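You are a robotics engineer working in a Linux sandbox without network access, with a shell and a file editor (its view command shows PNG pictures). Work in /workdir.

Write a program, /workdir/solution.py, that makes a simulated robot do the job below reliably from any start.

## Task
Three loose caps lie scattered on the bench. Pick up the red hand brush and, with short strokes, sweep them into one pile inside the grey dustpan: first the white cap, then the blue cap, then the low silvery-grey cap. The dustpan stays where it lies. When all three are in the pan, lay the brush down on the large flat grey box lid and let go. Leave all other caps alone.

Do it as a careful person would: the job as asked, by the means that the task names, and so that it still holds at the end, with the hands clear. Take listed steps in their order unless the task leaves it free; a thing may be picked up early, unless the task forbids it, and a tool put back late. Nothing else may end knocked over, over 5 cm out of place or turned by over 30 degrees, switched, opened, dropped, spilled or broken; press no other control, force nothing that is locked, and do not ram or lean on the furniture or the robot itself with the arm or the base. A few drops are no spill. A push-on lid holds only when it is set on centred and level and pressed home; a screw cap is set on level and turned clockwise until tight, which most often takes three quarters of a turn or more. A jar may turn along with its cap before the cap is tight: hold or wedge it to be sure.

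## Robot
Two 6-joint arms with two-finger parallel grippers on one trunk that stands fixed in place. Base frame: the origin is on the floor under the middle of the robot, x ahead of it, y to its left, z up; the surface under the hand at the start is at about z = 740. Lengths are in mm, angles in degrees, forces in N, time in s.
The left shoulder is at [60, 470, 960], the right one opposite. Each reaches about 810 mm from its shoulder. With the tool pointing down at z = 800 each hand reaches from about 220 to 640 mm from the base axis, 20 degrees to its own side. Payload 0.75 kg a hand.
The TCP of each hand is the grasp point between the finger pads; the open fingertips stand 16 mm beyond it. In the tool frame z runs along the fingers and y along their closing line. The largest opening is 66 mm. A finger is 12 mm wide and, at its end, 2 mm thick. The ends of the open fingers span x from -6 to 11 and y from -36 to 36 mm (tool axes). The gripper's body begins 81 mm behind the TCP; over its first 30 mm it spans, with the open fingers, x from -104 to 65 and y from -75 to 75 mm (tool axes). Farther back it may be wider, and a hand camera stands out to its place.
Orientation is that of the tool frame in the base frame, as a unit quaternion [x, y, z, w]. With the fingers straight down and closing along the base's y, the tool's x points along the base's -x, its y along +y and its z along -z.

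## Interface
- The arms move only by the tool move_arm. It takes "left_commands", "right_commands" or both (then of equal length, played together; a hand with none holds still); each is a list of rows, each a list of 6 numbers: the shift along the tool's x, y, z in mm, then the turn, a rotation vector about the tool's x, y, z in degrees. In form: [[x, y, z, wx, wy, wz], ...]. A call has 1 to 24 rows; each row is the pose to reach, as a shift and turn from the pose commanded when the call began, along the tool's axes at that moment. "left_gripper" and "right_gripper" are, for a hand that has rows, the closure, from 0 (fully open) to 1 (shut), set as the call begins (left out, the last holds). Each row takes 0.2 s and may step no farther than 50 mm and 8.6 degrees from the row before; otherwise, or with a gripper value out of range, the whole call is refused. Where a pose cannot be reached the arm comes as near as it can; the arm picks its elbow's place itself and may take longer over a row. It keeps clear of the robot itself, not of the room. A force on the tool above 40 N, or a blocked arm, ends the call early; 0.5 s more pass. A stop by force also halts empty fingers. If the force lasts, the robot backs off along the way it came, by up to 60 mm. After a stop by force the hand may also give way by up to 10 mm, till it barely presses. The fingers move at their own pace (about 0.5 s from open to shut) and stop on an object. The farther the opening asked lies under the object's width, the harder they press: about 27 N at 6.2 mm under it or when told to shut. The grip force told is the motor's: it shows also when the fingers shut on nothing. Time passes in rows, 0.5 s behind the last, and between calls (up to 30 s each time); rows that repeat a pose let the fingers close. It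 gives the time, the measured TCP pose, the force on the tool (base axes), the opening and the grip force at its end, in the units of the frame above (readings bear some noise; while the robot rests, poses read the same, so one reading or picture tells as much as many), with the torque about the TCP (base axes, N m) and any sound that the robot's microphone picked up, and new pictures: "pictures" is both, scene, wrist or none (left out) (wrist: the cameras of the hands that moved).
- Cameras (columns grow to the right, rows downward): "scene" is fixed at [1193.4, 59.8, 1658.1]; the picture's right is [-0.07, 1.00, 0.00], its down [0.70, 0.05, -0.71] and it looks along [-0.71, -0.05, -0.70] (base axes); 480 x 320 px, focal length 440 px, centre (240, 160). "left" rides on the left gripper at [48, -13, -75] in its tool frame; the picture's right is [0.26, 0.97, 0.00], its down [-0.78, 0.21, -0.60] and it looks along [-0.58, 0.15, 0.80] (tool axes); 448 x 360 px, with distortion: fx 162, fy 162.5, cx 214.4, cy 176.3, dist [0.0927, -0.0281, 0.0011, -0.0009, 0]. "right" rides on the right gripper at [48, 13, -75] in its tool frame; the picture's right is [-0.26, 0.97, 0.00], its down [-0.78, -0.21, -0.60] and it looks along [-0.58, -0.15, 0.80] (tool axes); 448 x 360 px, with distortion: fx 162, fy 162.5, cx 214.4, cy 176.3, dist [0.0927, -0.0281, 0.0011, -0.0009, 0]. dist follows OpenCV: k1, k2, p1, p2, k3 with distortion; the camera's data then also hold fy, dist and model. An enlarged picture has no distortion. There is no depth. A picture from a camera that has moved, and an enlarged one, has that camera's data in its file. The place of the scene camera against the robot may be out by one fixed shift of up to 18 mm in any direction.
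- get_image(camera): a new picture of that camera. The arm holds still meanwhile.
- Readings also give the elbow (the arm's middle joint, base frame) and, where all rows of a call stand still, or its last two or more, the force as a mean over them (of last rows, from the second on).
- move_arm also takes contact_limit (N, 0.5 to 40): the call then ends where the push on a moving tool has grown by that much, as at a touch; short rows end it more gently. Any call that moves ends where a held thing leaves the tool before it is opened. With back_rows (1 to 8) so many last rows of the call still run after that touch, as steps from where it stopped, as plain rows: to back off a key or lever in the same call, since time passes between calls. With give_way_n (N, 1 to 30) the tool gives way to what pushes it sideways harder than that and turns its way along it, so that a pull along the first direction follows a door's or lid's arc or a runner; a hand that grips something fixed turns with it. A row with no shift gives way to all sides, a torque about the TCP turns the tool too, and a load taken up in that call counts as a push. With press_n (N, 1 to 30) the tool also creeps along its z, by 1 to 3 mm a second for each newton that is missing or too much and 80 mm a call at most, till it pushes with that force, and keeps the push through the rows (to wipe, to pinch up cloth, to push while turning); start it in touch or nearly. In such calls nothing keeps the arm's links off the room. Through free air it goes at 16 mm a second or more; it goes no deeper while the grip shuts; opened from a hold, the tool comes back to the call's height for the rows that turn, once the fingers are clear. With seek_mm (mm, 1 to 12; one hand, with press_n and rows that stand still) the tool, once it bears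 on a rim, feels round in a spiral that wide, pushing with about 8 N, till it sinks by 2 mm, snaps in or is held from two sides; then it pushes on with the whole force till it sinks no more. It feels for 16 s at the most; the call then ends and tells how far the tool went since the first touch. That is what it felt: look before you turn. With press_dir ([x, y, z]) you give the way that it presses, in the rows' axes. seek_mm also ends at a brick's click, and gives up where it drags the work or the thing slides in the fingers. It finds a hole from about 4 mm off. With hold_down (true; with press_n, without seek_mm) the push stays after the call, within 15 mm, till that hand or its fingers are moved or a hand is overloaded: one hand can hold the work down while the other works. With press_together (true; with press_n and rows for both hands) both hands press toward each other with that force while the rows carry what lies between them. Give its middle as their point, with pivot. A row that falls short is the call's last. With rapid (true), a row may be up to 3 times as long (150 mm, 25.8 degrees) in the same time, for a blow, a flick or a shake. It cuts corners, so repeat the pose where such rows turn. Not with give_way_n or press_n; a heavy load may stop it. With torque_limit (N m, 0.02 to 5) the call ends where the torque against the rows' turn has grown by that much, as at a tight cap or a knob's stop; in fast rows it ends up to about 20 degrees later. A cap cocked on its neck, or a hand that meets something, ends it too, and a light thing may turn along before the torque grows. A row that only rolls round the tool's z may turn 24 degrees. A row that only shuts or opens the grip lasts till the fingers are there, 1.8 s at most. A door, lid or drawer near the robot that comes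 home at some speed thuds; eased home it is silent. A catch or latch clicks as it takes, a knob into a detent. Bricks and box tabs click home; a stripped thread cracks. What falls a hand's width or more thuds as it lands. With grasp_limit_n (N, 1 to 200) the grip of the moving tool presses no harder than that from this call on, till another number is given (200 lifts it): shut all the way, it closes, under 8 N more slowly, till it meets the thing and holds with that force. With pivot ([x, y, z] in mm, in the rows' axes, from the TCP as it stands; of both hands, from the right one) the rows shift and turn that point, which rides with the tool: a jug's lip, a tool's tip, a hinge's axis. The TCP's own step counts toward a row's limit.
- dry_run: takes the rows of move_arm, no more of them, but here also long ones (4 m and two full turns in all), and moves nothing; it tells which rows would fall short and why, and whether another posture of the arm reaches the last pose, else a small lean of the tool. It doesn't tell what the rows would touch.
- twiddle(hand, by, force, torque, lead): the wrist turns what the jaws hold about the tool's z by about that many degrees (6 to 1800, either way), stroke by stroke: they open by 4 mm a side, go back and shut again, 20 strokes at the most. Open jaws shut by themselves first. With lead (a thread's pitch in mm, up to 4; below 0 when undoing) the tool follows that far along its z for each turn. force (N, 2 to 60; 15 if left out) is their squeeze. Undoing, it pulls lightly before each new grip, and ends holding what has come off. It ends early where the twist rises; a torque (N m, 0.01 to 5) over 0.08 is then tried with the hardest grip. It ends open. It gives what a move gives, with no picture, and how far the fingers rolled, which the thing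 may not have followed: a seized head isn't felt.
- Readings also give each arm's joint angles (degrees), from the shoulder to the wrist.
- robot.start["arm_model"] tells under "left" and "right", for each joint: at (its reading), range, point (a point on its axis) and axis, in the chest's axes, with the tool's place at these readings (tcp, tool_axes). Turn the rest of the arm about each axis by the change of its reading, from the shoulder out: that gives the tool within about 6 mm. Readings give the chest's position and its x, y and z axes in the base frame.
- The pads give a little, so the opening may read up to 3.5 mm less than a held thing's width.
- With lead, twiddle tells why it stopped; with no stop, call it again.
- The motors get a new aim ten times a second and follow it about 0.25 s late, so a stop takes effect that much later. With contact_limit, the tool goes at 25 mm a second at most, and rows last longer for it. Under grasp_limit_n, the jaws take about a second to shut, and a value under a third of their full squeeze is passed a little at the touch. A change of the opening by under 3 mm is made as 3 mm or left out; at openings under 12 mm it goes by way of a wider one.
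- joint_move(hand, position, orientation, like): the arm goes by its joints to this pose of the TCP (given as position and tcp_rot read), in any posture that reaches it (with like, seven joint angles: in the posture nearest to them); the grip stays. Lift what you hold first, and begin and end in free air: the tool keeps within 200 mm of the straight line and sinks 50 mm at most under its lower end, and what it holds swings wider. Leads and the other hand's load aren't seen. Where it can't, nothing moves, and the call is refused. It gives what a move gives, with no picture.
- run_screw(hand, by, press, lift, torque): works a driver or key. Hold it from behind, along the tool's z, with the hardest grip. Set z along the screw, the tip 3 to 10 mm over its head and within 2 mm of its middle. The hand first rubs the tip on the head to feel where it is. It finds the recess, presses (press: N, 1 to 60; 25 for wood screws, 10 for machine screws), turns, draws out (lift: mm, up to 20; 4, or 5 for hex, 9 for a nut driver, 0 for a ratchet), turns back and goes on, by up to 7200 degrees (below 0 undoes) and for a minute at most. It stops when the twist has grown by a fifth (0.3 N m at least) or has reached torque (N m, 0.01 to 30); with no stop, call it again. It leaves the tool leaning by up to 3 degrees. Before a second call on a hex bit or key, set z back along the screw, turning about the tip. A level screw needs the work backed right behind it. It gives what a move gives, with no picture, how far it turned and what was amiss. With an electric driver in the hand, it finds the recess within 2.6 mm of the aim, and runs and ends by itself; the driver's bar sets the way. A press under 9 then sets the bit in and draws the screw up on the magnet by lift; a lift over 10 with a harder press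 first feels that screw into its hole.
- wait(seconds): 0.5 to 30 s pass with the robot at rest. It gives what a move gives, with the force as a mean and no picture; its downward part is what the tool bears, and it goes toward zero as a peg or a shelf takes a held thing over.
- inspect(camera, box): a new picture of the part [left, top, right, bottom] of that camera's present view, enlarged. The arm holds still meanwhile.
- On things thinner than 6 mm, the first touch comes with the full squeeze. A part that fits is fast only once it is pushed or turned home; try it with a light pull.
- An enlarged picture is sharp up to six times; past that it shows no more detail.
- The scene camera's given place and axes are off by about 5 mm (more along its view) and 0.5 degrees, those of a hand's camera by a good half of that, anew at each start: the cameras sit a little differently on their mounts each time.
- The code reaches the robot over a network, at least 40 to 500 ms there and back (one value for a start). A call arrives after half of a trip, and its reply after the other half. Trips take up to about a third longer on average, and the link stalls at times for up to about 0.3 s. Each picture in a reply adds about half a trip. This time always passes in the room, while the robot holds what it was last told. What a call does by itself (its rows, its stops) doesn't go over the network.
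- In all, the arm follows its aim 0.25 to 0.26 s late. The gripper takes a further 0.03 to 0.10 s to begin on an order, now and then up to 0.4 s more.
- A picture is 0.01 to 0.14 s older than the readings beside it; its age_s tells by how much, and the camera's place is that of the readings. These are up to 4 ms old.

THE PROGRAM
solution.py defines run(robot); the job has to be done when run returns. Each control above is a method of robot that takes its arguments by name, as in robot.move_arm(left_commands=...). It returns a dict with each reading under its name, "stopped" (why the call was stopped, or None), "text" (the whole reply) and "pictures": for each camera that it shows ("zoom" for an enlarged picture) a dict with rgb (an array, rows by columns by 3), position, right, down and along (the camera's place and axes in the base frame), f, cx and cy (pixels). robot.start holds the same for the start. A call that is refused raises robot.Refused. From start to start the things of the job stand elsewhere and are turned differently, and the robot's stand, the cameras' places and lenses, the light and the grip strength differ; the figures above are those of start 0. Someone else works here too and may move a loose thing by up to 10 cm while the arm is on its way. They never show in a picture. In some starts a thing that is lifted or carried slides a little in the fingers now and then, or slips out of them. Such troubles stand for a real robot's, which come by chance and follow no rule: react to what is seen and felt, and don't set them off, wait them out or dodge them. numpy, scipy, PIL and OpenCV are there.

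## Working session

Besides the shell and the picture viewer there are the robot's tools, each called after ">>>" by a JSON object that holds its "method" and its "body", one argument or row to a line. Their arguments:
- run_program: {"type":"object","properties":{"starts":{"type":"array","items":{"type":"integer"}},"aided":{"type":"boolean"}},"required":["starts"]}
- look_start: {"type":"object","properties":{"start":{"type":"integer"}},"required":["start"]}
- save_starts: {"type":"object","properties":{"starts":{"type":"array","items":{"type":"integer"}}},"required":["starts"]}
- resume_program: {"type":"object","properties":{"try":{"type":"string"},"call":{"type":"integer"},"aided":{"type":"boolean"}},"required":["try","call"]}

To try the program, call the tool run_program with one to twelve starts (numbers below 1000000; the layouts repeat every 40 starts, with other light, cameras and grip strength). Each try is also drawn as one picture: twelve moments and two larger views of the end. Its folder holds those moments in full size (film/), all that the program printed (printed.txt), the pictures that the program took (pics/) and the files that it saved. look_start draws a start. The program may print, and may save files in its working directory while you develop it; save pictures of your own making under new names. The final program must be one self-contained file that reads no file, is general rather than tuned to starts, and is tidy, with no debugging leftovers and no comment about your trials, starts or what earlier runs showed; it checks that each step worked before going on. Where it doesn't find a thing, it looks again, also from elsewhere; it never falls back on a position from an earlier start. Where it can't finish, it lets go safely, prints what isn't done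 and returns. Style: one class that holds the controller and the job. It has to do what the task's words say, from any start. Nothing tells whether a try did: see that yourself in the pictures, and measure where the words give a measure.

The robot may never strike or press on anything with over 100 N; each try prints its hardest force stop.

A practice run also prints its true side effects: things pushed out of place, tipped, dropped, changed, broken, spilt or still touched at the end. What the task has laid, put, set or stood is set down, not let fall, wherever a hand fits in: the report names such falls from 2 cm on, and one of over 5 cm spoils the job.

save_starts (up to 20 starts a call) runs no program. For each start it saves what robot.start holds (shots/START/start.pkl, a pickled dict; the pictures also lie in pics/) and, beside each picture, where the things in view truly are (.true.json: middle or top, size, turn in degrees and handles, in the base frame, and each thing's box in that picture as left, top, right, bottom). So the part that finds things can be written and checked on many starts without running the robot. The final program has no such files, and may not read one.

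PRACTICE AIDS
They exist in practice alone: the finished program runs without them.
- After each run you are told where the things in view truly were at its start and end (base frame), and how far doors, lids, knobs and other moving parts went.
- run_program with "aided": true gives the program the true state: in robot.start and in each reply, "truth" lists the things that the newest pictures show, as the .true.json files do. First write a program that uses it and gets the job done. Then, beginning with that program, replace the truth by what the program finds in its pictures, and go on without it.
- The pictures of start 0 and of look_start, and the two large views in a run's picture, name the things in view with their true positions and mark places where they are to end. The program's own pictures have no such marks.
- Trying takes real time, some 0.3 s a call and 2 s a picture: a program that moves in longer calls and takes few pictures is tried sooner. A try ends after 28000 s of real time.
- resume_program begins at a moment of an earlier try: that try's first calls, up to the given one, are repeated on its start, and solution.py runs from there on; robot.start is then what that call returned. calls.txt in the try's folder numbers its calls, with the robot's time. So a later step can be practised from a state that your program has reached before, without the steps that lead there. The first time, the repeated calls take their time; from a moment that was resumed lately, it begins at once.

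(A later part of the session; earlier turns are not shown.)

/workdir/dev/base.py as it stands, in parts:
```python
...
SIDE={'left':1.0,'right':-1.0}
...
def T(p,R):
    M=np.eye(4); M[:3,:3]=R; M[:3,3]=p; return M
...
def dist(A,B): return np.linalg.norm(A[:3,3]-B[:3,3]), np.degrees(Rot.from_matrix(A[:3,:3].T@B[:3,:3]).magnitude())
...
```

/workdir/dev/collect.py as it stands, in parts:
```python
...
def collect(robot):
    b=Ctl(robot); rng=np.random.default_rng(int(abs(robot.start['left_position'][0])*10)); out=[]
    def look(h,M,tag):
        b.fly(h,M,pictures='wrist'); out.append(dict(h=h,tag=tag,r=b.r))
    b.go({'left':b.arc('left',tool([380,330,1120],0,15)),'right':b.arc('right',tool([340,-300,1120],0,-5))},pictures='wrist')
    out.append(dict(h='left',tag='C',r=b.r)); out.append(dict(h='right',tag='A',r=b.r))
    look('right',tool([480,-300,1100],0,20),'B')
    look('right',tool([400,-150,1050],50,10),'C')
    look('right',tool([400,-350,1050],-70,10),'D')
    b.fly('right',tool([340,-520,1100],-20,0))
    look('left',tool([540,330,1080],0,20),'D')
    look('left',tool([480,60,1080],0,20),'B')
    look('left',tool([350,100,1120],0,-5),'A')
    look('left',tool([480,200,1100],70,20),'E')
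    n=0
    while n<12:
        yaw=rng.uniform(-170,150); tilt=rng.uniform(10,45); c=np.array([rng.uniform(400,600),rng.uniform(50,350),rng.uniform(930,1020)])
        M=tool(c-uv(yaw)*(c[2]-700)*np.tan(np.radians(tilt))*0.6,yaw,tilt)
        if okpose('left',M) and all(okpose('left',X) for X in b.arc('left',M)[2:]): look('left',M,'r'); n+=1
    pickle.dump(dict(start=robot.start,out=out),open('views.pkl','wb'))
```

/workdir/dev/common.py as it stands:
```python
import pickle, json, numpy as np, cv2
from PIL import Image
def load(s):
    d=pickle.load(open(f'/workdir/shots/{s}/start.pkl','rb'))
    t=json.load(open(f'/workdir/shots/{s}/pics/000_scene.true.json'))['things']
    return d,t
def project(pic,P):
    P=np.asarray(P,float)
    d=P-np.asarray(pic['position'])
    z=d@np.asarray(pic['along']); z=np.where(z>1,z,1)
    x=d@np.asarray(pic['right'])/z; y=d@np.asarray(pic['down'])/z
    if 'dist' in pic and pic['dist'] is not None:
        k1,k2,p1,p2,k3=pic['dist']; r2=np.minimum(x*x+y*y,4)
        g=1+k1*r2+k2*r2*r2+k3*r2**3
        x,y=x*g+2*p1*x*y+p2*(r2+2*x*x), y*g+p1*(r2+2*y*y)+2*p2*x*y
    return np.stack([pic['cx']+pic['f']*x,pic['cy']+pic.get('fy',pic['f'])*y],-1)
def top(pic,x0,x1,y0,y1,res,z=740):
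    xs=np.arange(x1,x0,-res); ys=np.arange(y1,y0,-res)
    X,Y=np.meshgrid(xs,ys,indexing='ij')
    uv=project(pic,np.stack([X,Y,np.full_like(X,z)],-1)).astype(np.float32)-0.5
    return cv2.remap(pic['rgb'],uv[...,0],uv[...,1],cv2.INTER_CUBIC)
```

>>> {"method": "run_program", "body": {
  "starts": [41,42,45,47,48,53,54,64,66,72,77,79],
  "aided": true
}}

```text
start 41: the program crashed; ended at 16 s after 6 calls; force stops 0; side effects: none; picture: runs/026_start41/film.png
truly, at the start (base frame, mm): hand brush middle [344.0, -335.0, 779.0], turned 6.0 degrees; ribbed cap middle [593.0, -17.0, 753.0], turned -41.0 degrees; dustpan middle [631.0, 334.0, 772.0], turned 136.0 degrees; ribbed cap middle [430.0, -25.0, 753.0], turned 61.0 degrees; short-shot cap middle [343.0, 98.0, 748.0], turned 144.0 degrees; packing box lid middle [640.0, -290.0, 749.0], turned -90.0 degrees; left bench drawer middle [383.0, 150.0, 616.0], slid to 0.0 (shut 0.0, open 360.0)
truly, at the end (base frame, mm): hand brush middle [344.0, -335.0, 779.0], turned 6.0 degrees; ribbed cap middle [593.0, -17.0, 753.0], turned -41.0 degrees; dustpan middle [631.0, 334.0, 772.0], turned 136.0 degrees; ribbed cap middle [430.0, -25.0, 753.0], turned 61.0 degrees; short-shot cap middle [343.0, 98.0, 748.0], turned 144.0 degrees; packing box lid middle [640.0, -290.0, 749.0], turned -90.0 degrees; marker pen middle [540.0, -650.0, 749.0], turned -70.0 degrees
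truly, parts that move: left bench drawer slides from 0 (shut) to 360 (open) mm: 0 at the start, 0 to 0 on the way, 0 at the end
Traceback (most recent call last):
  File "solution.py", line 3, in run
    def run(robot): collect(robot)
                    ~~~~~~~^^^^^^^
  File "/workdir/dev/collect.py", line 18, in collect
    look('left',tool([480,60,1080],0,20),'B')
    ~~~~^^^^^^^^^^^^^^^^^^^^^^^^^^^^^^^^^^^^^
  File "/workdir/dev/collect.py", line 10, in look
    b.fly(h,M,pictures='wrist'); out.append(dict(h=h,tag=tag,r=b.r))
    ~~~~~^^^^^^^^^^^^^^^^^^^^^^
  File "/workdir/dev/ctl.py", line 42, in fly
    def fly(s,h,M,**kw): return s.go({h:s.arc(h,M)},**kw)
                                ~~~~^^^^^^^^^^^^^^^^^^^^^
  File "/workdir/dev/ctl.py", line 17, in go
    n=ik(h,M); G=grav(h,n); st=np.clip(st+(n-q)/np.radians(0.08),-1,1)
                 ~~~~^^^^^
  File "/workdir/dev/hyst2.py", line 6, in grav
    m=-SIDE[h]; A=rz(m*q[0]); F=A@ry(q[1]+q[2]); G=F@rz(m*q[3]); R=G@ry(q[4])@rz(m*q[5])
                       ~^^^
TypeError: 'NoneType' object is not subscriptable

start 42: the program crashed; ended at 14 s after 6 calls; force stops 0; side effects: none; picture: runs/026_start42/film.png
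truly, at the start (base frame, mm): hand brush middle [279.0, -293.0, 779.0], turned 63.0 degrees; ribbed cap middle [568.0, -47.0, 753.0], turned 175.0 degrees; dustpan middle [626.0, 219.0, 772.0], turned 151.0 degrees; ribbed cap middle [390.0, -55.0, 753.0], turned -3.0 degrees; short-shot cap middle [231.0, 39.0, 748.0], turned -165.0 degrees; packing box lid middle [555.0, -273.0, 749.0], turned -88.0 degrees; left bench drawer middle [333.0, 100.0, 616.0], slid to 0.0 (shut 0.0, open 360.0)
truly, at the end (base frame, mm): hand brush middle [279.0, -293.0, 779.0], turned 63.0 degrees; ribbed cap middle [568.0, -47.0, 753.0], turned 175.0 degrees; dustpan middle [626.0, 219.0, 772.0], turned 151.0 degrees; ribbed cap middle [390.0, -55.0, 753.0], turned -3.0 degrees; short-shot cap middle [231.0, 39.0, 748.0], turned -165.0 degrees; packing box lid middle [555.0, -273.0, 749.0], turned -88.0 degrees; marker pen middle [490.0, -700.0, 749.0], turned -70.0 degrees
truly, parts that move: left bench drawer slides from 0 (shut) to 360 (open) mm: 0 at the start, 0 to 0 on the way, 0 at the end; mould cleaner spray button slides from 0 (shut) to 3 (open) mm: -0 at the start, -0 to -0 on the way, -0 at the end
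Traceback (most recent call last):
  File "solution.py", line 3, in run
    def run(robot): collect(robot)
                    ~~~~~~~^^^^^^^
  File "/workdir/dev/collect.py", line 18, in collect
    look('left',tool([480,60,1080],0,20),'B')
    ~~~~^^^^^^^^^^^^^^^^^^^^^^^^^^^^^^^^^^^^^
  File "/workdir/dev/collect.py", line 10, in look
    b.fly(h,M,pictures='wrist'); out.append(dict(h=h,tag=tag,r=b.r))
    ~~~~~^^^^^^^^^^^^^^^^^^^^^^
  File "/workdir/dev/ctl.py", line 42, in fly
    def fly(s,h,M,**kw): return s.go({h:s.arc(h,M)},**kw)
                                ~~~~^^^^^^^^^^^^^^^^^^^^^
  File "/workdir/dev/ctl.py", line 17, in go
    n=ik(h,M); G=grav(h,n); st=np.clip(st+(n-q)/np.radians(0.08),-1,1)
                 ~~~~^^^^^
  File "/workdir/dev/hyst2.py", line 6, in grav
    m=-SIDE[h]; A=rz(m*q[0]); F=A@ry(q[1]+q[2]); G=F@rz(m*q[3]); R=G@ry(q[4])@rz(m*q[5])
                       ~^^^
TypeError: 'NoneType' object is not subscriptable

start 45: the program crashed; ended at 15 s after 6 calls; force stops 0; side effects: none; picture: runs/026_start45/film.png
truly, at the start (base frame, mm): hand brush middle [254.0, -257.0, 779.0], turned -87.0 degrees; ribbed cap middle [623.0, -106.0, 753.0], turned 93.0 degrees; dustpan middle [584.0, 315.0, 772.0], turned -33.0 degrees; ribbed cap middle [411.0, 12.0, 753.0], turned 108.0 degrees; short-shot cap middle [247.0, 86.0, 748.0], turned 105.0 degrees; packing box lid middle [480.0, -322.0, 749.0], turned 162.0 degrees; left bench drawer middle [333.0, 150.0, 616.0], slid to 0.0 (shut 0.0, open 360.0)
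truly, at the end (base frame, mm): hand brush middle [254.0, -257.0, 779.0], turned -87.0 degrees; ribbed cap middle [623.0, -106.0, 753.0], turned 93.0 degrees; dustpan middle [584.0, 315.0, 772.0], turned -33.0 degrees; ribbed cap middle [411.0, 12.0, 753.0], turned 108.0 degrees; short-shot cap middle [247.0, 86.0, 748.0], turned 105.0 degrees; packing box lid middle [480.0, -322.0, 749.0], turned 162.0 degrees; marker pen middle [490.0, -650.0, 749.0], turned -70.0 degrees; sponge middle [590.0, -640.0, 756.0]
truly, parts that move: left bench drawer slides from 0 (shut) to 360 (open) mm: 0 at the start, 0 to 0 on the way, 0 at the end; mould cleaner spray button slides from 0 (shut) to 3 (open) mm: -0 at the start, -0 to -0 on the way, -0 at the end
Traceback (most recent call last):
  File "solution.py", line 3, in run
    def run(robot): collect(robot)
                    ~~~~~~~^^^^^^^
  File "/workdir/dev/collect.py", line 18, in collect
    look('left',tool([480,60,1080],0,20),'B')
    ~~~~^^^^^^^^^^^^^^^^^^^^^^^^^^^^^^^^^^^^^
  File "/workdir/dev/collect.py", line 10, in look
    b.fly(h,M,pictures='wrist'); out.append(dict(h=h,tag=tag,r=b.r))
    ~~~~~^^^^^^^^^^^^^^^^^^^^^^
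  File "/workdir/dev/ctl.py", line 42, in fly
    def fly(s,h,M,**kw): return s.go({h:s.arc(h,M)},**kw)
                                ~~~~^^^^^^^^^^^^^^^^^^^^^
  File "/workdir/dev/ctl.py", line 17, in go
    n=ik(h,M); G=grav(h,n); st=np.clip(st+(n-q)/np.radians(0.08),-1,1)
                 ~~~~^^^^^
  File "/workdir/dev/hyst2.py", line 6, in grav
    m=-SIDE[h]; A=rz(m*q[0]); F=A@ry(q[1]+q[2]); G=F@rz(m*q[3]); R=G@ry(q[4])@rz(m*q[5])
                       ~^^^
TypeError: 'NoneType' object is not subscriptable

start 47: the program crashed; ended at 16 s after 6 calls; force stops 0; side effects: none; picture: runs/026_start47/film.png
truly, at the start (base frame, mm): hand brush middle [361.0, -276.0, 779.0], turned 88.0 degrees; ribbed cap middle [588.0, -30.0, 753.0], turned 134.0 degrees; dustpan middle [506.0, 302.0, 772.0], turned 2.0 degrees; ribbed cap middle [434.0, 5.0, 753.0], turned 8.0 degrees; short-shot cap middle [346.0, 107.0, 748.0], turned 101.0 degrees; packing box lid middle [603.0, -290.0, 749.0], turned 92.0 degrees
truly, at the end (base frame, mm): hand brush middle [361.0, -276.0, 779.0], turned 88.0 degrees; ribbed cap middle [588.0, -30.0, 753.0], turned 134.0 degrees; dustpan middle [506.0, 302.0, 772.0], turned 2.0 degrees; ribbed cap middle [434.0, 5.0, 753.0], turned 8.0 degrees; short-shot cap middle [346.0, 107.0, 748.0], turned 101.0 degrees; packing box lid middle [603.0, -290.0, 749.0], turned 92.0 degrees; marker pen middle [540.0, -650.0, 749.0], turned -70.0 degrees
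Traceback (most recent call last):
  File "solution.py", line 3, in run
    def run(robot): collect(robot)
                    ~~~~~~~^^^^^^^
  File "/workdir/dev/collect.py", line 18, in collect
    look('left',tool([480,60,1080],0,20),'B')
    ~~~~^^^^^^^^^^^^^^^^^^^^^^^^^^^^^^^^^^^^^
  File "/workdir/dev/collect.py", line 10, in look
    b.fly(h,M,pictures='wrist'); out.append(dict(h=h,tag=tag,r=b.r))
    ~~~~~^^^^^^^^^^^^^^^^^^^^^^
  File "/workdir/dev/ctl.py", line 42, in fly
    def fly(s,h,M,**kw): return s.go({h:s.arc(h,M)},**kw)
                                ~~~~^^^^^^^^^^^^^^^^^^^^^
  File "/workdir/dev/ctl.py", line 17, in go
    n=ik(h,M); G=grav(h,n); st=np.clip(st+(n-q)/np.radians(0.08),-1,1)
                 ~~~~^^^^^
  File "/workdir/dev/hyst2.py", line 6, in grav
    m=-SIDE[h]; A=rz(m*q[0]); F=A@ry(q[1]+q[2]); G=F@rz(m*q[3]); R=G@ry(q[4])@rz(m*q[5])
                       ~^^^
TypeError: 'NoneType' object is not subscriptable

start 48: the program crashed; ended at 15 s after 6 calls; force stops 0; side effects: none; picture: runs/026_start48/film.png
truly, at the start (base frame, mm): hand brush middle [288.0, -254.0, 779.0], turned -80.0 degrees; ribbed cap middle [618.0, 60.0, 753.0], turned -141.0 degrees; dustpan middle [520.0, 330.0, 772.0], turned -120.0 degrees; ribbed cap middle [354.0, 56.0, 753.0], turned -39.0 degrees; short-shot cap middle [249.0, 148.0, 748.0], turned -145.0 degrees; packing box lid middle [537.0, -287.0, 749.0], turned -89.0 degrees
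truly, at the end (base frame, mm): hand brush middle [288.0, -254.0, 779.0], turned -80.0 degrees; ribbed cap middle [618.0, 60.0, 753.0], turned -141.0 degrees; dustpan middle [520.0, 330.0, 772.0], turned -120.0 degrees; ribbed cap middle [354.0, 56.0, 753.0], turned -39.0 degrees; packing box lid middle [537.0, -287.0, 749.0], turned -89.0 degrees; marker pen middle [440.0, -600.0, 749.0], turned -70.0 degrees; sponge middle [540.0, -590.0, 756.0]
truly, parts that move: mould cleaner spray button slides from 0 (shut) to 3 (open) mm: -0 at the start, -0 to -0 on the way, -0 at the end; mould release spray button slides from 0 (shut) to 3 (open) mm: -0 at the start, -0 to -0 on the way, -0 at the end; power off button slides from 0 (shut) to 3 (open) mm: -0 at the start, -0 to -0 on the way, -0 at the end; emergency stop button slides from 0 (shut) to 6 (open) mm: 0 at the start, 0 to 0 on the way, 0 at the end; power on button slides from 0 (shut) to 3 (open) mm: -0 at the start, -0 to -0 on the way, -0 at the end; cycle start key slides from 0 (shut) to 2 (open) mm: -0 at the start, -0 to -0 on the way, -0 at the end; cycle stop key slides from 0 (shut) to 2 (open) mm: -0 at the start, -0 to -0 on the way, -0 at the end
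Traceback (most recent call last):
  File "solution.py", line 3, in run
    def run(robot): collect(robot)
                    ~~~~~~~^^^^^^^
  File "/workdir/dev/collect.py", line 18, in collect
    look('left',tool([480,60,1080],0,20),'B')
    ~~~~^^^^^^^^^^^^^^^^^^^^^^^^^^^^^^^^^^^^^
  File "/workdir/dev/collect.py", line 10, in look
    b.fly(h,M,pictures='wrist'); out.append(dict(h=h,tag=tag,r=b.r))
    ~~~~~^^^^^^^^^^^^^^^^^^^^^^
  File "/workdir/dev/ctl.py", line 42, in fly
    def fly(s,h,M,**kw): return s.go({h:s.arc(h,M)},**kw)
                                ~~~~^^^^^^^^^^^^^^^^^^^^^
  File "/workdir/dev/ctl.py", line 17, in go
    n=ik(h,M); G=grav(h,n); st=np.clip(st+(n-q)/np.radians(0.08),-1,1)
                 ~~~~^^^^^
  File "/workdir/dev/hyst2.py", line 6, in grav
    m=-SIDE[h]; A=rz(m*q[0]); F=A@ry(q[1]+q[2]); G=F@rz(m*q[3]); R=G@ry(q[4])@rz(m*q[5])
                       ~^^^
TypeError: 'NoneType' object is not subscriptable

start 53: the program crashed; ended at 15 s after 6 calls; force stops 0; side effects: none; picture: runs/026_start53/film.png
truly, at the start (base frame, mm): hand brush middle [305.0, -335.0, 779.0], turned 44.0 degrees; ribbed cap middle [558.0, -62.0, 753.0], turned 141.0 degrees; dustpan middle [657.0, 264.0, 772.0], turned 101.0 degrees; ribbed cap middle [381.0, 7.0, 753.0], turned -102.0 degrees; short-shot cap middle [278.0, 104.0, 748.0], turned -67.0 degrees; packing box lid middle [565.0, -340.0, 749.0], turned -90.0 degrees
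truly, at the end (base frame, mm): hand brush middle [305.0, -335.0, 779.0], turned 44.0 degrees; ribbed cap middle [558.0, -62.0, 753.0], turned 141.0 degrees; dustpan middle [657.0, 264.0, 772.0], turned 101.0 degrees; ribbed cap middle [381.0, 7.0, 753.0], turned -102.0 degrees; short-shot cap middle [278.0, 104.0, 748.0], turned -67.0 degrees; packing box lid middle [565.0, -340.0, 749.0], turned -90.0 degrees; marker pen middle [490.0, -650.0, 749.0], turned -70.0 degrees; sponge middle [590.0, -640.0, 756.0]
truly, parts that move: mould cleaner spray button slides from 0 (shut) to 3 (open) mm: -0 at the start, -0 to -0 on the way, -0 at the end
Traceback (most recent call last):
  File "solution.py", line 3, in run
    def run(robot): collect(robot)
                    ~~~~~~~^^^^^^^
  File "/workdir/dev/collect.py", line 18, in collect
    look('left',tool([480,60,1080],0,20),'B')
    ~~~~^^^^^^^^^^^^^^^^^^^^^^^^^^^^^^^^^^^^^
  File "/workdir/dev/collect.py", line 10, in look
    b.fly(h,M,pictures='wrist'); out.append(dict(h=h,tag=tag,r=b.r))
    ~~~~~^^^^^^^^^^^^^^^^^^^^^^
  File "/workdir/dev/ctl.py", line 42, in fly
    def fly(s,h,M,**kw): return s.go({h:s.arc(h,M)},**kw)
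                                ~~~~^^^^^^^^^^^^^^^^^^^^^
  File "/workdir/dev/ctl.py", line 17, in go
    n=ik(h,M); G=grav(h,n); st=np.clip(st+(n-q)/np.radians(0.08),-1,1)
                 ~~~~^^^^^
  File "/workdir/dev/hyst2.py", line 6, in grav
    m=-SIDE[h]; A=rz(m*q[0]); F=A@ry(q[1]+q[2]); G=F@rz(m*q[3]); R=G@ry(q[4])@rz(m*q[5])
                       ~^^^
TypeError: 'NoneType' object is not subscriptable

start 54: the program crashed; ended at 14 s after 6 calls; force stops 0; side effects: none; picture: runs/026_start54/film.png
truly, at the start (base frame, mm): hand brush middle [468.0, -232.0, 779.0], turned 86.0 degrees; ribbed cap middle [704.0, 195.0, 753.0], turned -165.0 degrees; dustpan middle [620.0, 456.0, 772.0], turned 170.0 degrees; ribbed cap middle [450.0, 160.0, 753.0], turned -90.0 degrees; short-shot cap middle [271.0, 232.0, 748.0], turned -119.0 degrees; packing box lid middle [640.0, -140.0, 749.0], turned -90.0 degrees; right bench drawer middle [383.0, -250.0, 616.0], slid to 0.0 (shut 0.0, open 360.0)
truly, at the end (base frame, mm): hand brush middle [468.0, -232.0, 779.0], turned 86.0 degrees; ribbed cap middle [704.0, 195.0, 753.0], turned -165.0 degrees; dustpan middle [620.0, 456.0, 772.0], turned 170.0 degrees; ribbed cap middle [450.0, 160.0, 753.0], turned -90.0 degrees; short-shot cap middle [271.0, 232.0, 748.0], turned -119.0 degrees; packing box lid middle [640.0, -140.0, 749.0], turned -90.0 degrees; marker pen middle [540.0, -500.0, 749.0], turned -70.0 degrees
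truly, parts that move: right bench drawer slides from 0 (shut) to 360 (open) mm: 0 at the start, 0 to 0 on the way, 0 at the end
Traceback (most recent call last):
  File "solution.py", line 3, in run
    def run(robot): collect(robot)
                    ~~~~~~~^^^^^^^
  File "/workdir/dev/collect.py", line 18, in collect
    look('left',tool([480,60,1080],0,20),'B')
    ~~~~^^^^^^^^^^^^^^^^^^^^^^^^^^^^^^^^^^^^^
  File "/workdir/dev/collect.py", line 10, in look
    b.fly(h,M,pictures='wrist'); out.append(dict(h=h,tag=tag,r=b.r))
    ~~~~~^^^^^^^^^^^^^^^^^^^^^^
  File "/workdir/dev/ctl.py", line 42, in fly
    def fly(s,h,M,**kw): return s.go({h:s.arc(h,M)},**kw)
                                ~~~~^^^^^^^^^^^^^^^^^^^^^
  File "/workdir/dev/ctl.py", line 17, in go
    n=ik(h,M); G=grav(h,n); st=np.clip(st+(n-q)/np.radians(0.08),-1,1)
                 ~~~~^^^^^
  File "/workdir/dev/hyst2.py", line 6, in grav
    m=-SIDE[h]; A=rz(m*q[0]); F=A@ry(q[1]+q[2]); G=F@rz(m*q[3]); R=G@ry(q[4])@rz(m*q[5])
                       ~^^^
TypeError: 'NoneType' object is not subscriptable

start 64: the program crashed; ended at 17 s after 6 calls; force stops 0; side effects: none; picture: runs/026_start64/film.png
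truly, at the start (base frame, mm): hand brush middle [319.0, -437.0, 779.0], turned 44.0 degrees; ribbed cap middle [661.0, -135.0, 753.0], turned -69.0 degrees; dustpan middle [678.0, 148.0, 772.0], turned 114.0 degrees; ribbed cap middle [432.0, -140.0, 753.0], turned 133.0 degrees; short-shot cap middle [323.0, -49.0, 748.0], turned 171.0 degrees; packing box lid middle [610.0, -477.0, 749.0], turned 85.0 degrees; left bench drawer middle [383.0, 0.0, 616.0], slid to 0.0 (shut 0.0, open 360.0)
truly, at the end (base frame, mm): hand brush middle [319.0, -437.0, 779.0], turned 44.0 degrees; ribbed cap middle [661.0, -135.0, 753.0], turned -69.0 degrees; dustpan middle [678.0, 148.0, 772.0], turned 114.0 degrees; ribbed cap middle [432.0, -140.0, 753.0], turned 133.0 degrees; short-shot cap middle [323.0, -49.0, 748.0], turned 171.0 degrees; packing box lid middle [610.0, -477.0, 749.0], turned 85.0 degrees
truly, parts that move: left bench drawer slides from 0 (shut) to 360 (open) mm: 0 at the start, 0 to 0 on the way, 0 at the end
Traceback (most recent call last):
  File "solution.py", line 3, in run
    def run(robot): collect(robot)
                    ~~~~~~~^^^^^^^
  File "/workdir/dev/collect.py", line 18, in collect
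    look('left',tool([480,60,1080],0,20),'B')
    ~~~~^^^^^^^^^^^^^^^^^^^^^^^^^^^^^^^^^^^^^
  File "/workdir/dev/collect.py", line 10, in look
    b.fly(h,M,pictures='wrist'); out.append(dict(h=h,tag=tag,r=b.r))
    ~~~~~^^^^^^^^^^^^^^^^^^^^^^
  File "/workdir/dev/ctl.py", line 42, in fly
    def fly(s,h,M,**kw): return s.go({h:s.arc(h,M)},**kw)
                                ~~~~^^^^^^^^^^^^^^^^^^^^^
  File "/workdir/dev/ctl.py", line 17, in go
    n=ik(h,M); G=grav(h,n); st=np.clip(st+(n-q)/np.radians(0.08),-1,1)
                 ~~~~^^^^^
  File "/workdir/dev/hyst2.py", line 6, in grav
    m=-SIDE[h]; A=rz(m*q[0]); F=A@ry(q[1]+q[2]); G=F@rz(m*q[3]); R=G@ry(q[4])@rz(m*q[5])
                       ~^^^
TypeError: 'NoneType' object is not subscriptable

start 66: the program crashed; ended at 14 s after 6 calls; force stops 0; side effects: none; picture: runs/026_start66/film.png
truly, at the start (base frame, mm): hand brush middle [322.0, -224.0, 779.0], turned -153.0 degrees; ribbed cap middle [600.0, 56.0, 753.0], turned 179.0 degrees; dustpan middle [664.0, 377.0, 772.0], turned 129.0 degrees; ribbed cap middle [409.0, 62.0, 753.0], turned 161.0 degrees; short-shot cap middle [256.0, 132.0, 748.0], turned 152.0 degrees; packing box lid middle [590.0, -240.0, 749.0], turned -90.0 degrees
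truly, at the end (base frame, mm): hand brush middle [322.0, -224.0, 779.0], turned -153.0 degrees; ribbed cap middle [600.0, 56.0, 753.0], turned 179.0 degrees; dustpan middle [664.0, 377.0, 772.0], turned 129.0 degrees; ribbed cap middle [409.0, 62.0, 753.0], turned 161.0 degrees; short-shot cap middle [256.0, 132.0, 748.0], turned 152.0 degrees; packing box lid middle [590.0, -240.0, 749.0], turned -90.0 degrees; marker pen middle [490.0, -600.0, 749.0], turned -70.0 degrees; sponge middle [590.0, -590.0, 756.0]
truly, parts that move: mould cleaner spray button slides from 0 (shut) to 3 (open) mm: -0 at the start, -0 to -0 on the way, -0 at the end; mould release spray button slides from 0 (shut) to 3 (open) mm: -0 at the start, -0 to -0 on the way, -0 at the end; right bench drawer slides from 0 (shut) to 360 (open) mm: 0 at the start, 0 to 0 on the way, 0 at the end
Traceback (most recent call last):
  File "solution.py", line 3, in run
    def run(robot): collect(robot)
                    ~~~~~~~^^^^^^^
  File "/workdir/dev/collect.py", line 18, in collect
    look('left',tool([480,60,1080],0,20),'B')
    ~~~~^^^^^^^^^^^^^^^^^^^^^^^^^^^^^^^^^^^^^
  File "/workdir/dev/collect.py", line 10, in look
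    b.fly(h,M,pictures='wrist'); out.append(dict(h=h,tag=tag,r=b.r))
    ~~~~~^^^^^^^^^^^^^^^^^^^^^^
  File "/workdir/dev/ctl.py", line 42, in fly
    def fly(s,h,M,**kw): return s.go({h:s.arc(h,M)},**kw)
                                ~~~~^^^^^^^^^^^^^^^^^^^^^
  File "/workdir/dev/ctl.py", line 17, in go
    n=ik(h,M); G=grav(h,n); st=np.clip(st+(n-q)/np.radians(0.08),-1,1)
                 ~~~~^^^^^
  File "/workdir/dev/hyst2.py", line 6, in grav
    m=-SIDE[h]; A=rz(m*q[0]); F=A@ry(q[1]+q[2]); G=F@rz(m*q[3]); R=G@ry(q[4])@rz(m*q[5])
                       ~^^^
TypeError: 'NoneType' object is not subscriptable

start 72: the program crashed; ended at 15 s after 6 calls; force stops 0; side effects: none; picture: runs/026_start72/film.png
truly, at the start (base frame, mm): hand brush middle [350.0, -178.0, 770.0], turned -116.0 degrees; ribbed cap middle [575.0, -25.0, 753.0], turned -38.0 degrees; dustpan middle [442.0, 395.0, 772.0], turned -16.0 degrees; ribbed cap middle [359.0, 72.0, 753.0], turned -126.0 degrees; short-shot cap middle [229.0, 154.0, 748.0], turned -159.0 degrees; packing box lid middle [540.0, -240.0, 749.0], turned -90.0 degrees
truly, at the end (base frame, mm): hand brush middle [350.0, -178.0, 770.0], turned -116.0 degrees; ribbed cap middle [575.0, -25.0, 753.0], turned -38.0 degrees; dustpan middle [442.0, 395.0, 772.0], turned -16.0 degrees; ribbed cap middle [359.0, 72.0, 753.0], turned -126.0 degrees; short-shot cap middle [229.0, 154.0, 748.0], turned -159.0 degrees; packing box lid middle [540.0, -240.0, 749.0], turned -90.0 degrees; marker pen middle [440.0, -600.0, 749.0], turned -70.0 degrees; sponge middle [540.0, -590.0, 756.0]
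truly, parts that move: mould cleaner spray button slides from 0 (shut) to 3 (open) mm: -0 at the start, -0 to -0 on the way, -0 at the end; power off button slides from 0 (shut) to 3 (open) mm: -0 at the start, -0 to -0 on the way, -0 at the end; emergency stop button slides from 0 (shut) to 6 (open) mm: 0 at the start, 0 to 0 on the way, 0 at the end; power on button slides from 0 (shut) to 3 (open) mm: -0 at the start, -0 to -0 on the way, -0 at the end; cycle start key slides from 0 (shut) to 2 (open) mm: -0 at the start, -0 to -0 on the way, -0 at the end; cycle stop key slides from 0 (shut) to 2 (open) mm: -0 at the start, -0 to -0 on the way, -0 at the end; mould release spray button slides from 0 (shut) to 3 (open) mm: -0 at the start, -0 to -0 on the way, -0 at the end
Traceback (most recent call last):
  File "solution.py", line 3, in run
    def run(robot): collect(robot)
                    ~~~~~~~^^^^^^^
  File "/workdir/dev/collect.py", line 18, in collect
    look('left',tool([480,60,1080],0,20),'B')
    ~~~~^^^^^^^^^^^^^^^^^^^^^^^^^^^^^^^^^^^^^
  File "/workdir/dev/collect.py", line 10, in look
    b.fly(h,M,pictures='wrist'); out.append(dict(h=h,tag=tag,r=b.r))
    ~~~~~^^^^^^^^^^^^^^^^^^^^^^
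  File "/workdir/dev/ctl.py", line 42, in fly
    def fly(s,h,M,**kw): return s.go({h:s.arc(h,M)},**kw)
                                ~~~~^^^^^^^^^^^^^^^^^^^^^
  File "/workdir/dev/ctl.py", line 17, in go
    n=ik(h,M); G=grav(h,n); st=np.clip(st+(n-q)/np.radians(0.08),-1,1)
                 ~~~~^^^^^
  File "/workdir/dev/hyst2.py", line 6, in grav
    m=-SIDE[h]; A=rz(m*q[0]); F=A@ry(q[1]+q[2]); G=F@rz(m*q[3]); R=G@ry(q[4])@rz(m*q[5])
                       ~^^^
TypeError: 'NoneType' object is not subscriptable

start 77: the program crashed; ended at 14 s after 6 calls; force stops 0; side effects: none; picture: runs/026_start77/film.png
truly, at the start (base frame, mm): hand brush middle [289.0, -409.0, 779.0], turned 80.0 degrees; ribbed cap middle [619.0, -124.0, 753.0], turned -173.0 degrees; dustpan middle [526.0, 182.0, 772.0], turned 44.0 degrees; ribbed cap middle [402.0, -101.0, 753.0], turned -125.0 degrees; short-shot cap middle [263.0, -11.0, 748.0], turned -112.0 degrees; packing box lid middle [548.0, -408.0, 749.0], turned -90.0 degrees
truly, at the end (base frame, mm): hand brush middle [289.0, -409.0, 779.0], turned 80.0 degrees; ribbed cap middle [619.0, -124.0, 753.0], turned -173.0 degrees; dustpan middle [526.0, 182.0, 772.0], turned 44.0 degrees; ribbed cap middle [402.0, -101.0, 753.0], turned -125.0 degrees; short-shot cap middle [263.0, -11.0, 748.0], turned -112.0 degrees; packing box lid middle [548.0, -408.0, 749.0], turned -90.0 degrees; marker pen middle [490.0, -750.0, 749.0], turned -70.0 degrees
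truly, parts that move: mould cleaner spray button slides from 0 (shut) to 3 (open) mm: -0 at the start, -0 to -0 on the way, -0 at the end
Traceback (most recent call last):
  File "solution.py", line 3, in run
    def run(robot): collect(robot)
                    ~~~~~~~^^^^^^^
  File "/workdir/dev/collect.py", line 18, in collect
    look('left',tool([480,60,1080],0,20),'B')
    ~~~~^^^^^^^^^^^^^^^^^^^^^^^^^^^^^^^^^^^^^
  File "/workdir/dev/collect.py", line 10, in look
    b.fly(h,M,pictures='wrist'); out.append(dict(h=h,tag=tag,r=b.r))
    ~~~~~^^^^^^^^^^^^^^^^^^^^^^
  File "/workdir/dev/ctl.py", line 42, in fly
    def fly(s,h,M,**kw): return s.go({h:s.arc(h,M)},**kw)
                                ~~~~^^^^^^^^^^^^^^^^^^^^^
  File "/workdir/dev/ctl.py", line 17, in go
    n=ik(h,M); G=grav(h,n); st=np.clip(st+(n-q)/np.radians(0.08),-1,1)
                 ~~~~^^^^^
  File "/workdir/dev/hyst2.py", line 6, in grav
    m=-SIDE[h]; A=rz(m*q[0]); F=A@ry(q[1]+q[2]); G=F@rz(m*q[3]); R=G@ry(q[4])@rz(m*q[5])
                       ~^^^
TypeError: 'NoneType' object is not subscriptable

start 79: the program crashed; ended at 15 s after 6 calls; force stops 0; side effects: none; picture: runs/026_start79/film.png
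truly, at the start (base frame, mm): hand brush middle [283.0, -339.0, 779.0], turned 105.0 degrees; ribbed cap middle [604.0, 107.0, 753.0], turned -159.0 degrees; dustpan middle [547.0, 378.0, 772.0], turned 120.0 degrees; ribbed cap middle [350.0, 60.0, 753.0], turned -90.0 degrees; short-shot cap middle [261.0, 147.0, 748.0], turned -160.0 degrees; packing box lid middle [540.0, -240.0, 749.0], turned -90.0 degrees
truly, at the end (base frame, mm): hand brush middle [283.0, -339.0, 779.0], turned 105.0 degrees; ribbed cap middle [604.0, 107.0, 753.0], turned -159.0 degrees; dustpan middle [547.0, 378.0, 772.0], turned 120.0 degrees; packing box lid middle [540.0, -240.0, 749.0], turned -90.0 degrees; marker pen middle [440.0, -600.0, 749.0], turned -70.0 degrees; sponge middle [540.0, -590.0, 756.0]
truly, parts that move: mould cleaner spray button slides from 0 (shut) to 3 (open) mm: -0 at the start, -0 to -0 on the way, -0 at the end; mould release spray button slides from 0 (shut) to 3 (open) mm: -0 at the start, -0 to -0 on the way, -0 at the end; power off button slides from 0 (shut) to 3 (open) mm: -0 at the start, -0 to -0 on the way, -0 at the end; emergency stop button slides from 0 (shut) to 6 (open) mm: 0 at the start, 0 to 0 on the way, 0 at the end; power on button slides from 0 (shut) to 3 (open) mm: -0 at the start, -0 to -0 on the way, -0 at the end; cycle start key slides from 0 (shut) to 2 (open) mm: -0 at the start, -0 to -0 on the way, -0 at the end; cycle stop key slides from 0 (shut) to 2 (open) mm: -0 at the start, -0 to -0 on the way, -0 at the end
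Traceback (most recent call last):
  File "solution.py", line 3, in run
    def run(robot): collect(robot)
                    ~~~~~~~^^^^^^^
  File "/workdir/dev/collect.py", line 18, in collect
    look('left',tool([480,60,1080],0,20),'B')
    ~~~~^^^^^^^^^^^^^^^^^^^^^^^^^^^^^^^^^^^^^
  File "/workdir/dev/collect.py", line 10, in look
    b.fly(h,M,pictures='wrist'); out.append(dict(h=h,tag=tag,r=b.r))
    ~~~~~^^^^^^^^^^^^^^^^^^^^^^
  File "/workdir/dev/ctl.py", line 42, in fly
    def fly(s,h,M,**kw): return s.go({h:s.arc(h,M)},**kw)
                                ~~~~^^^^^^^^^^^^^^^^^^^^^
  File "/workdir/dev/ctl.py", line 17, in go
    n=ik(h,M); G=grav(h,n); st=np.clip(st+(n-q)/np.radians(0.08),-1,1)
                 ~~~~^^^^^
  File "/workdir/dev/hyst2.py", line 6, in grav
    m=-SIDE[h]; A=rz(m*q[0]); F=A@ry(q[1]+q[2]); G=F@rz(m*q[3]); R=G@ry(q[4])@rz(m*q[5])
                       ~^^^
TypeError: 'NoneType' object is not subscriptable
```

```bash
cd /workdir; cat > dev/mock.py <<'E'
from base import *
from common import load
class Mock:
    class Refused(Exception): pass
    def __init__(s,n):
        s.start,_=load(n); s.t=0
        s.M={h:T(s.start[h+'_position'],Rot.from_quat(s.start[h+'_tcp_rot']).as_matrix()) for h in SIDE}
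    def move_arm(s,**k):
        r=dict(s.start); n=0
        for h in SIDE:
            rows=k.get(h+'_commands')
            if rows:
                P=[s.M[h]]+[s.M[h]@T(x[:3],Rot.from_rotvec(np.radians(x[3:])).as_matrix()) for x in rows]; n=len(rows)
                d=np.array([dist(a,b) for a,b in zip(P,P[1:])]).max(0); f=3 if k.get('rapid') else 1
                assert d[0]<=50*f and d[1]<=8.6*f and n<=24,d
                s.M[h]=P[-1]
            r[h+'_position']=s.M[h][:3,3]; r[h+'_tcp_rot']=Rot.from_matrix(s.M[h][:3,:3]).as_quat()
        s.t+=0.2*n+0.5; r['time_s']=s.t
        return r
E
cd dev; sed -i 's/tool(\[480,60,1080\],0,20)/tool([470,110,1040],0,20)/; s/tool(\[350,100,1120\],0,-5)/tool([340,170,1090],0,-5)/; s/tool(\[400,-150,1050\],50,10)/tool([400,-170,1040],50,10)/' collect.py; cd /tmp; python3 - <<'E'
import sys; sys.path.insert(0,'/workdir/dev')
from mock import *; from collect import *
for n in range(0,40,3):
    m=Mock(n); collect(m); print(round(m.t),end=' ')
E
```

```text
Traceback (most recent call last):
  File "<stdin>", line 4, in <module>
  File "/workdir/dev/collect.py", line 20, in collect
    look('left',tool([480,200,1100],70,20),'E')
    ~~~~^^^^^^^^^^^^^^^^^^^^^^^^^^^^^^^^^^^^^^^
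  File "/workdir/dev/collect.py", line 10, in look
    b.fly(h,M,pictures='wrist'); out.append(dict(h=h,tag=tag,r=b.r))
    ~~~~~^^^^^^^^^^^^^^^^^^^^^^
  File "/workdir/dev/ctl.py", line 42, in fly
    def fly(s,h,M,**kw): return s.go({h:s.arc(h,M)},**kw)
                                ~~~~^^^^^^^^^^^^^^^^^^^^^
  File "/workdir/dev/ctl.py", line 17, in go
    n=ik(h,M); G=grav(h,n); st=np.clip(st+(n-q)/np.radians(0.08),-1,1)
                 ~~~~^^^^^
  File "/workdir/dev/hyst2.py", line 6, in grav
    m=-SIDE[h]; A=rz(m*q[0]); F=A@ry(q[1]+q[2]); G=F@rz(m*q[3]); R=G@ry(q[4])@rz(m*q[5])
                       ~^^^
TypeError: 'NoneType' object is not subscriptable
```

```bash
cd /workdir/dev; sed -i 's/tool(\[480,200,1100\],70,20)/tool([480,330,1080],70,20)/' collect.py; cd /tmp; python3 - <<'E'
import sys; sys.path.insert(0,'/workdir/dev')
from mock import *; from collect import *
for n in range(0,40,1):
    m=Mock(n); collect(m); print(round(m.t),end=' ')
E
```

```text
57 45 50 59 59 52 55 54 50 56 55 56 59 47 60 52 58 63 51 55 49 57 57 64 56 53 54 62 55 54 60 48 48 54 52 57 61 50 50 55 
```

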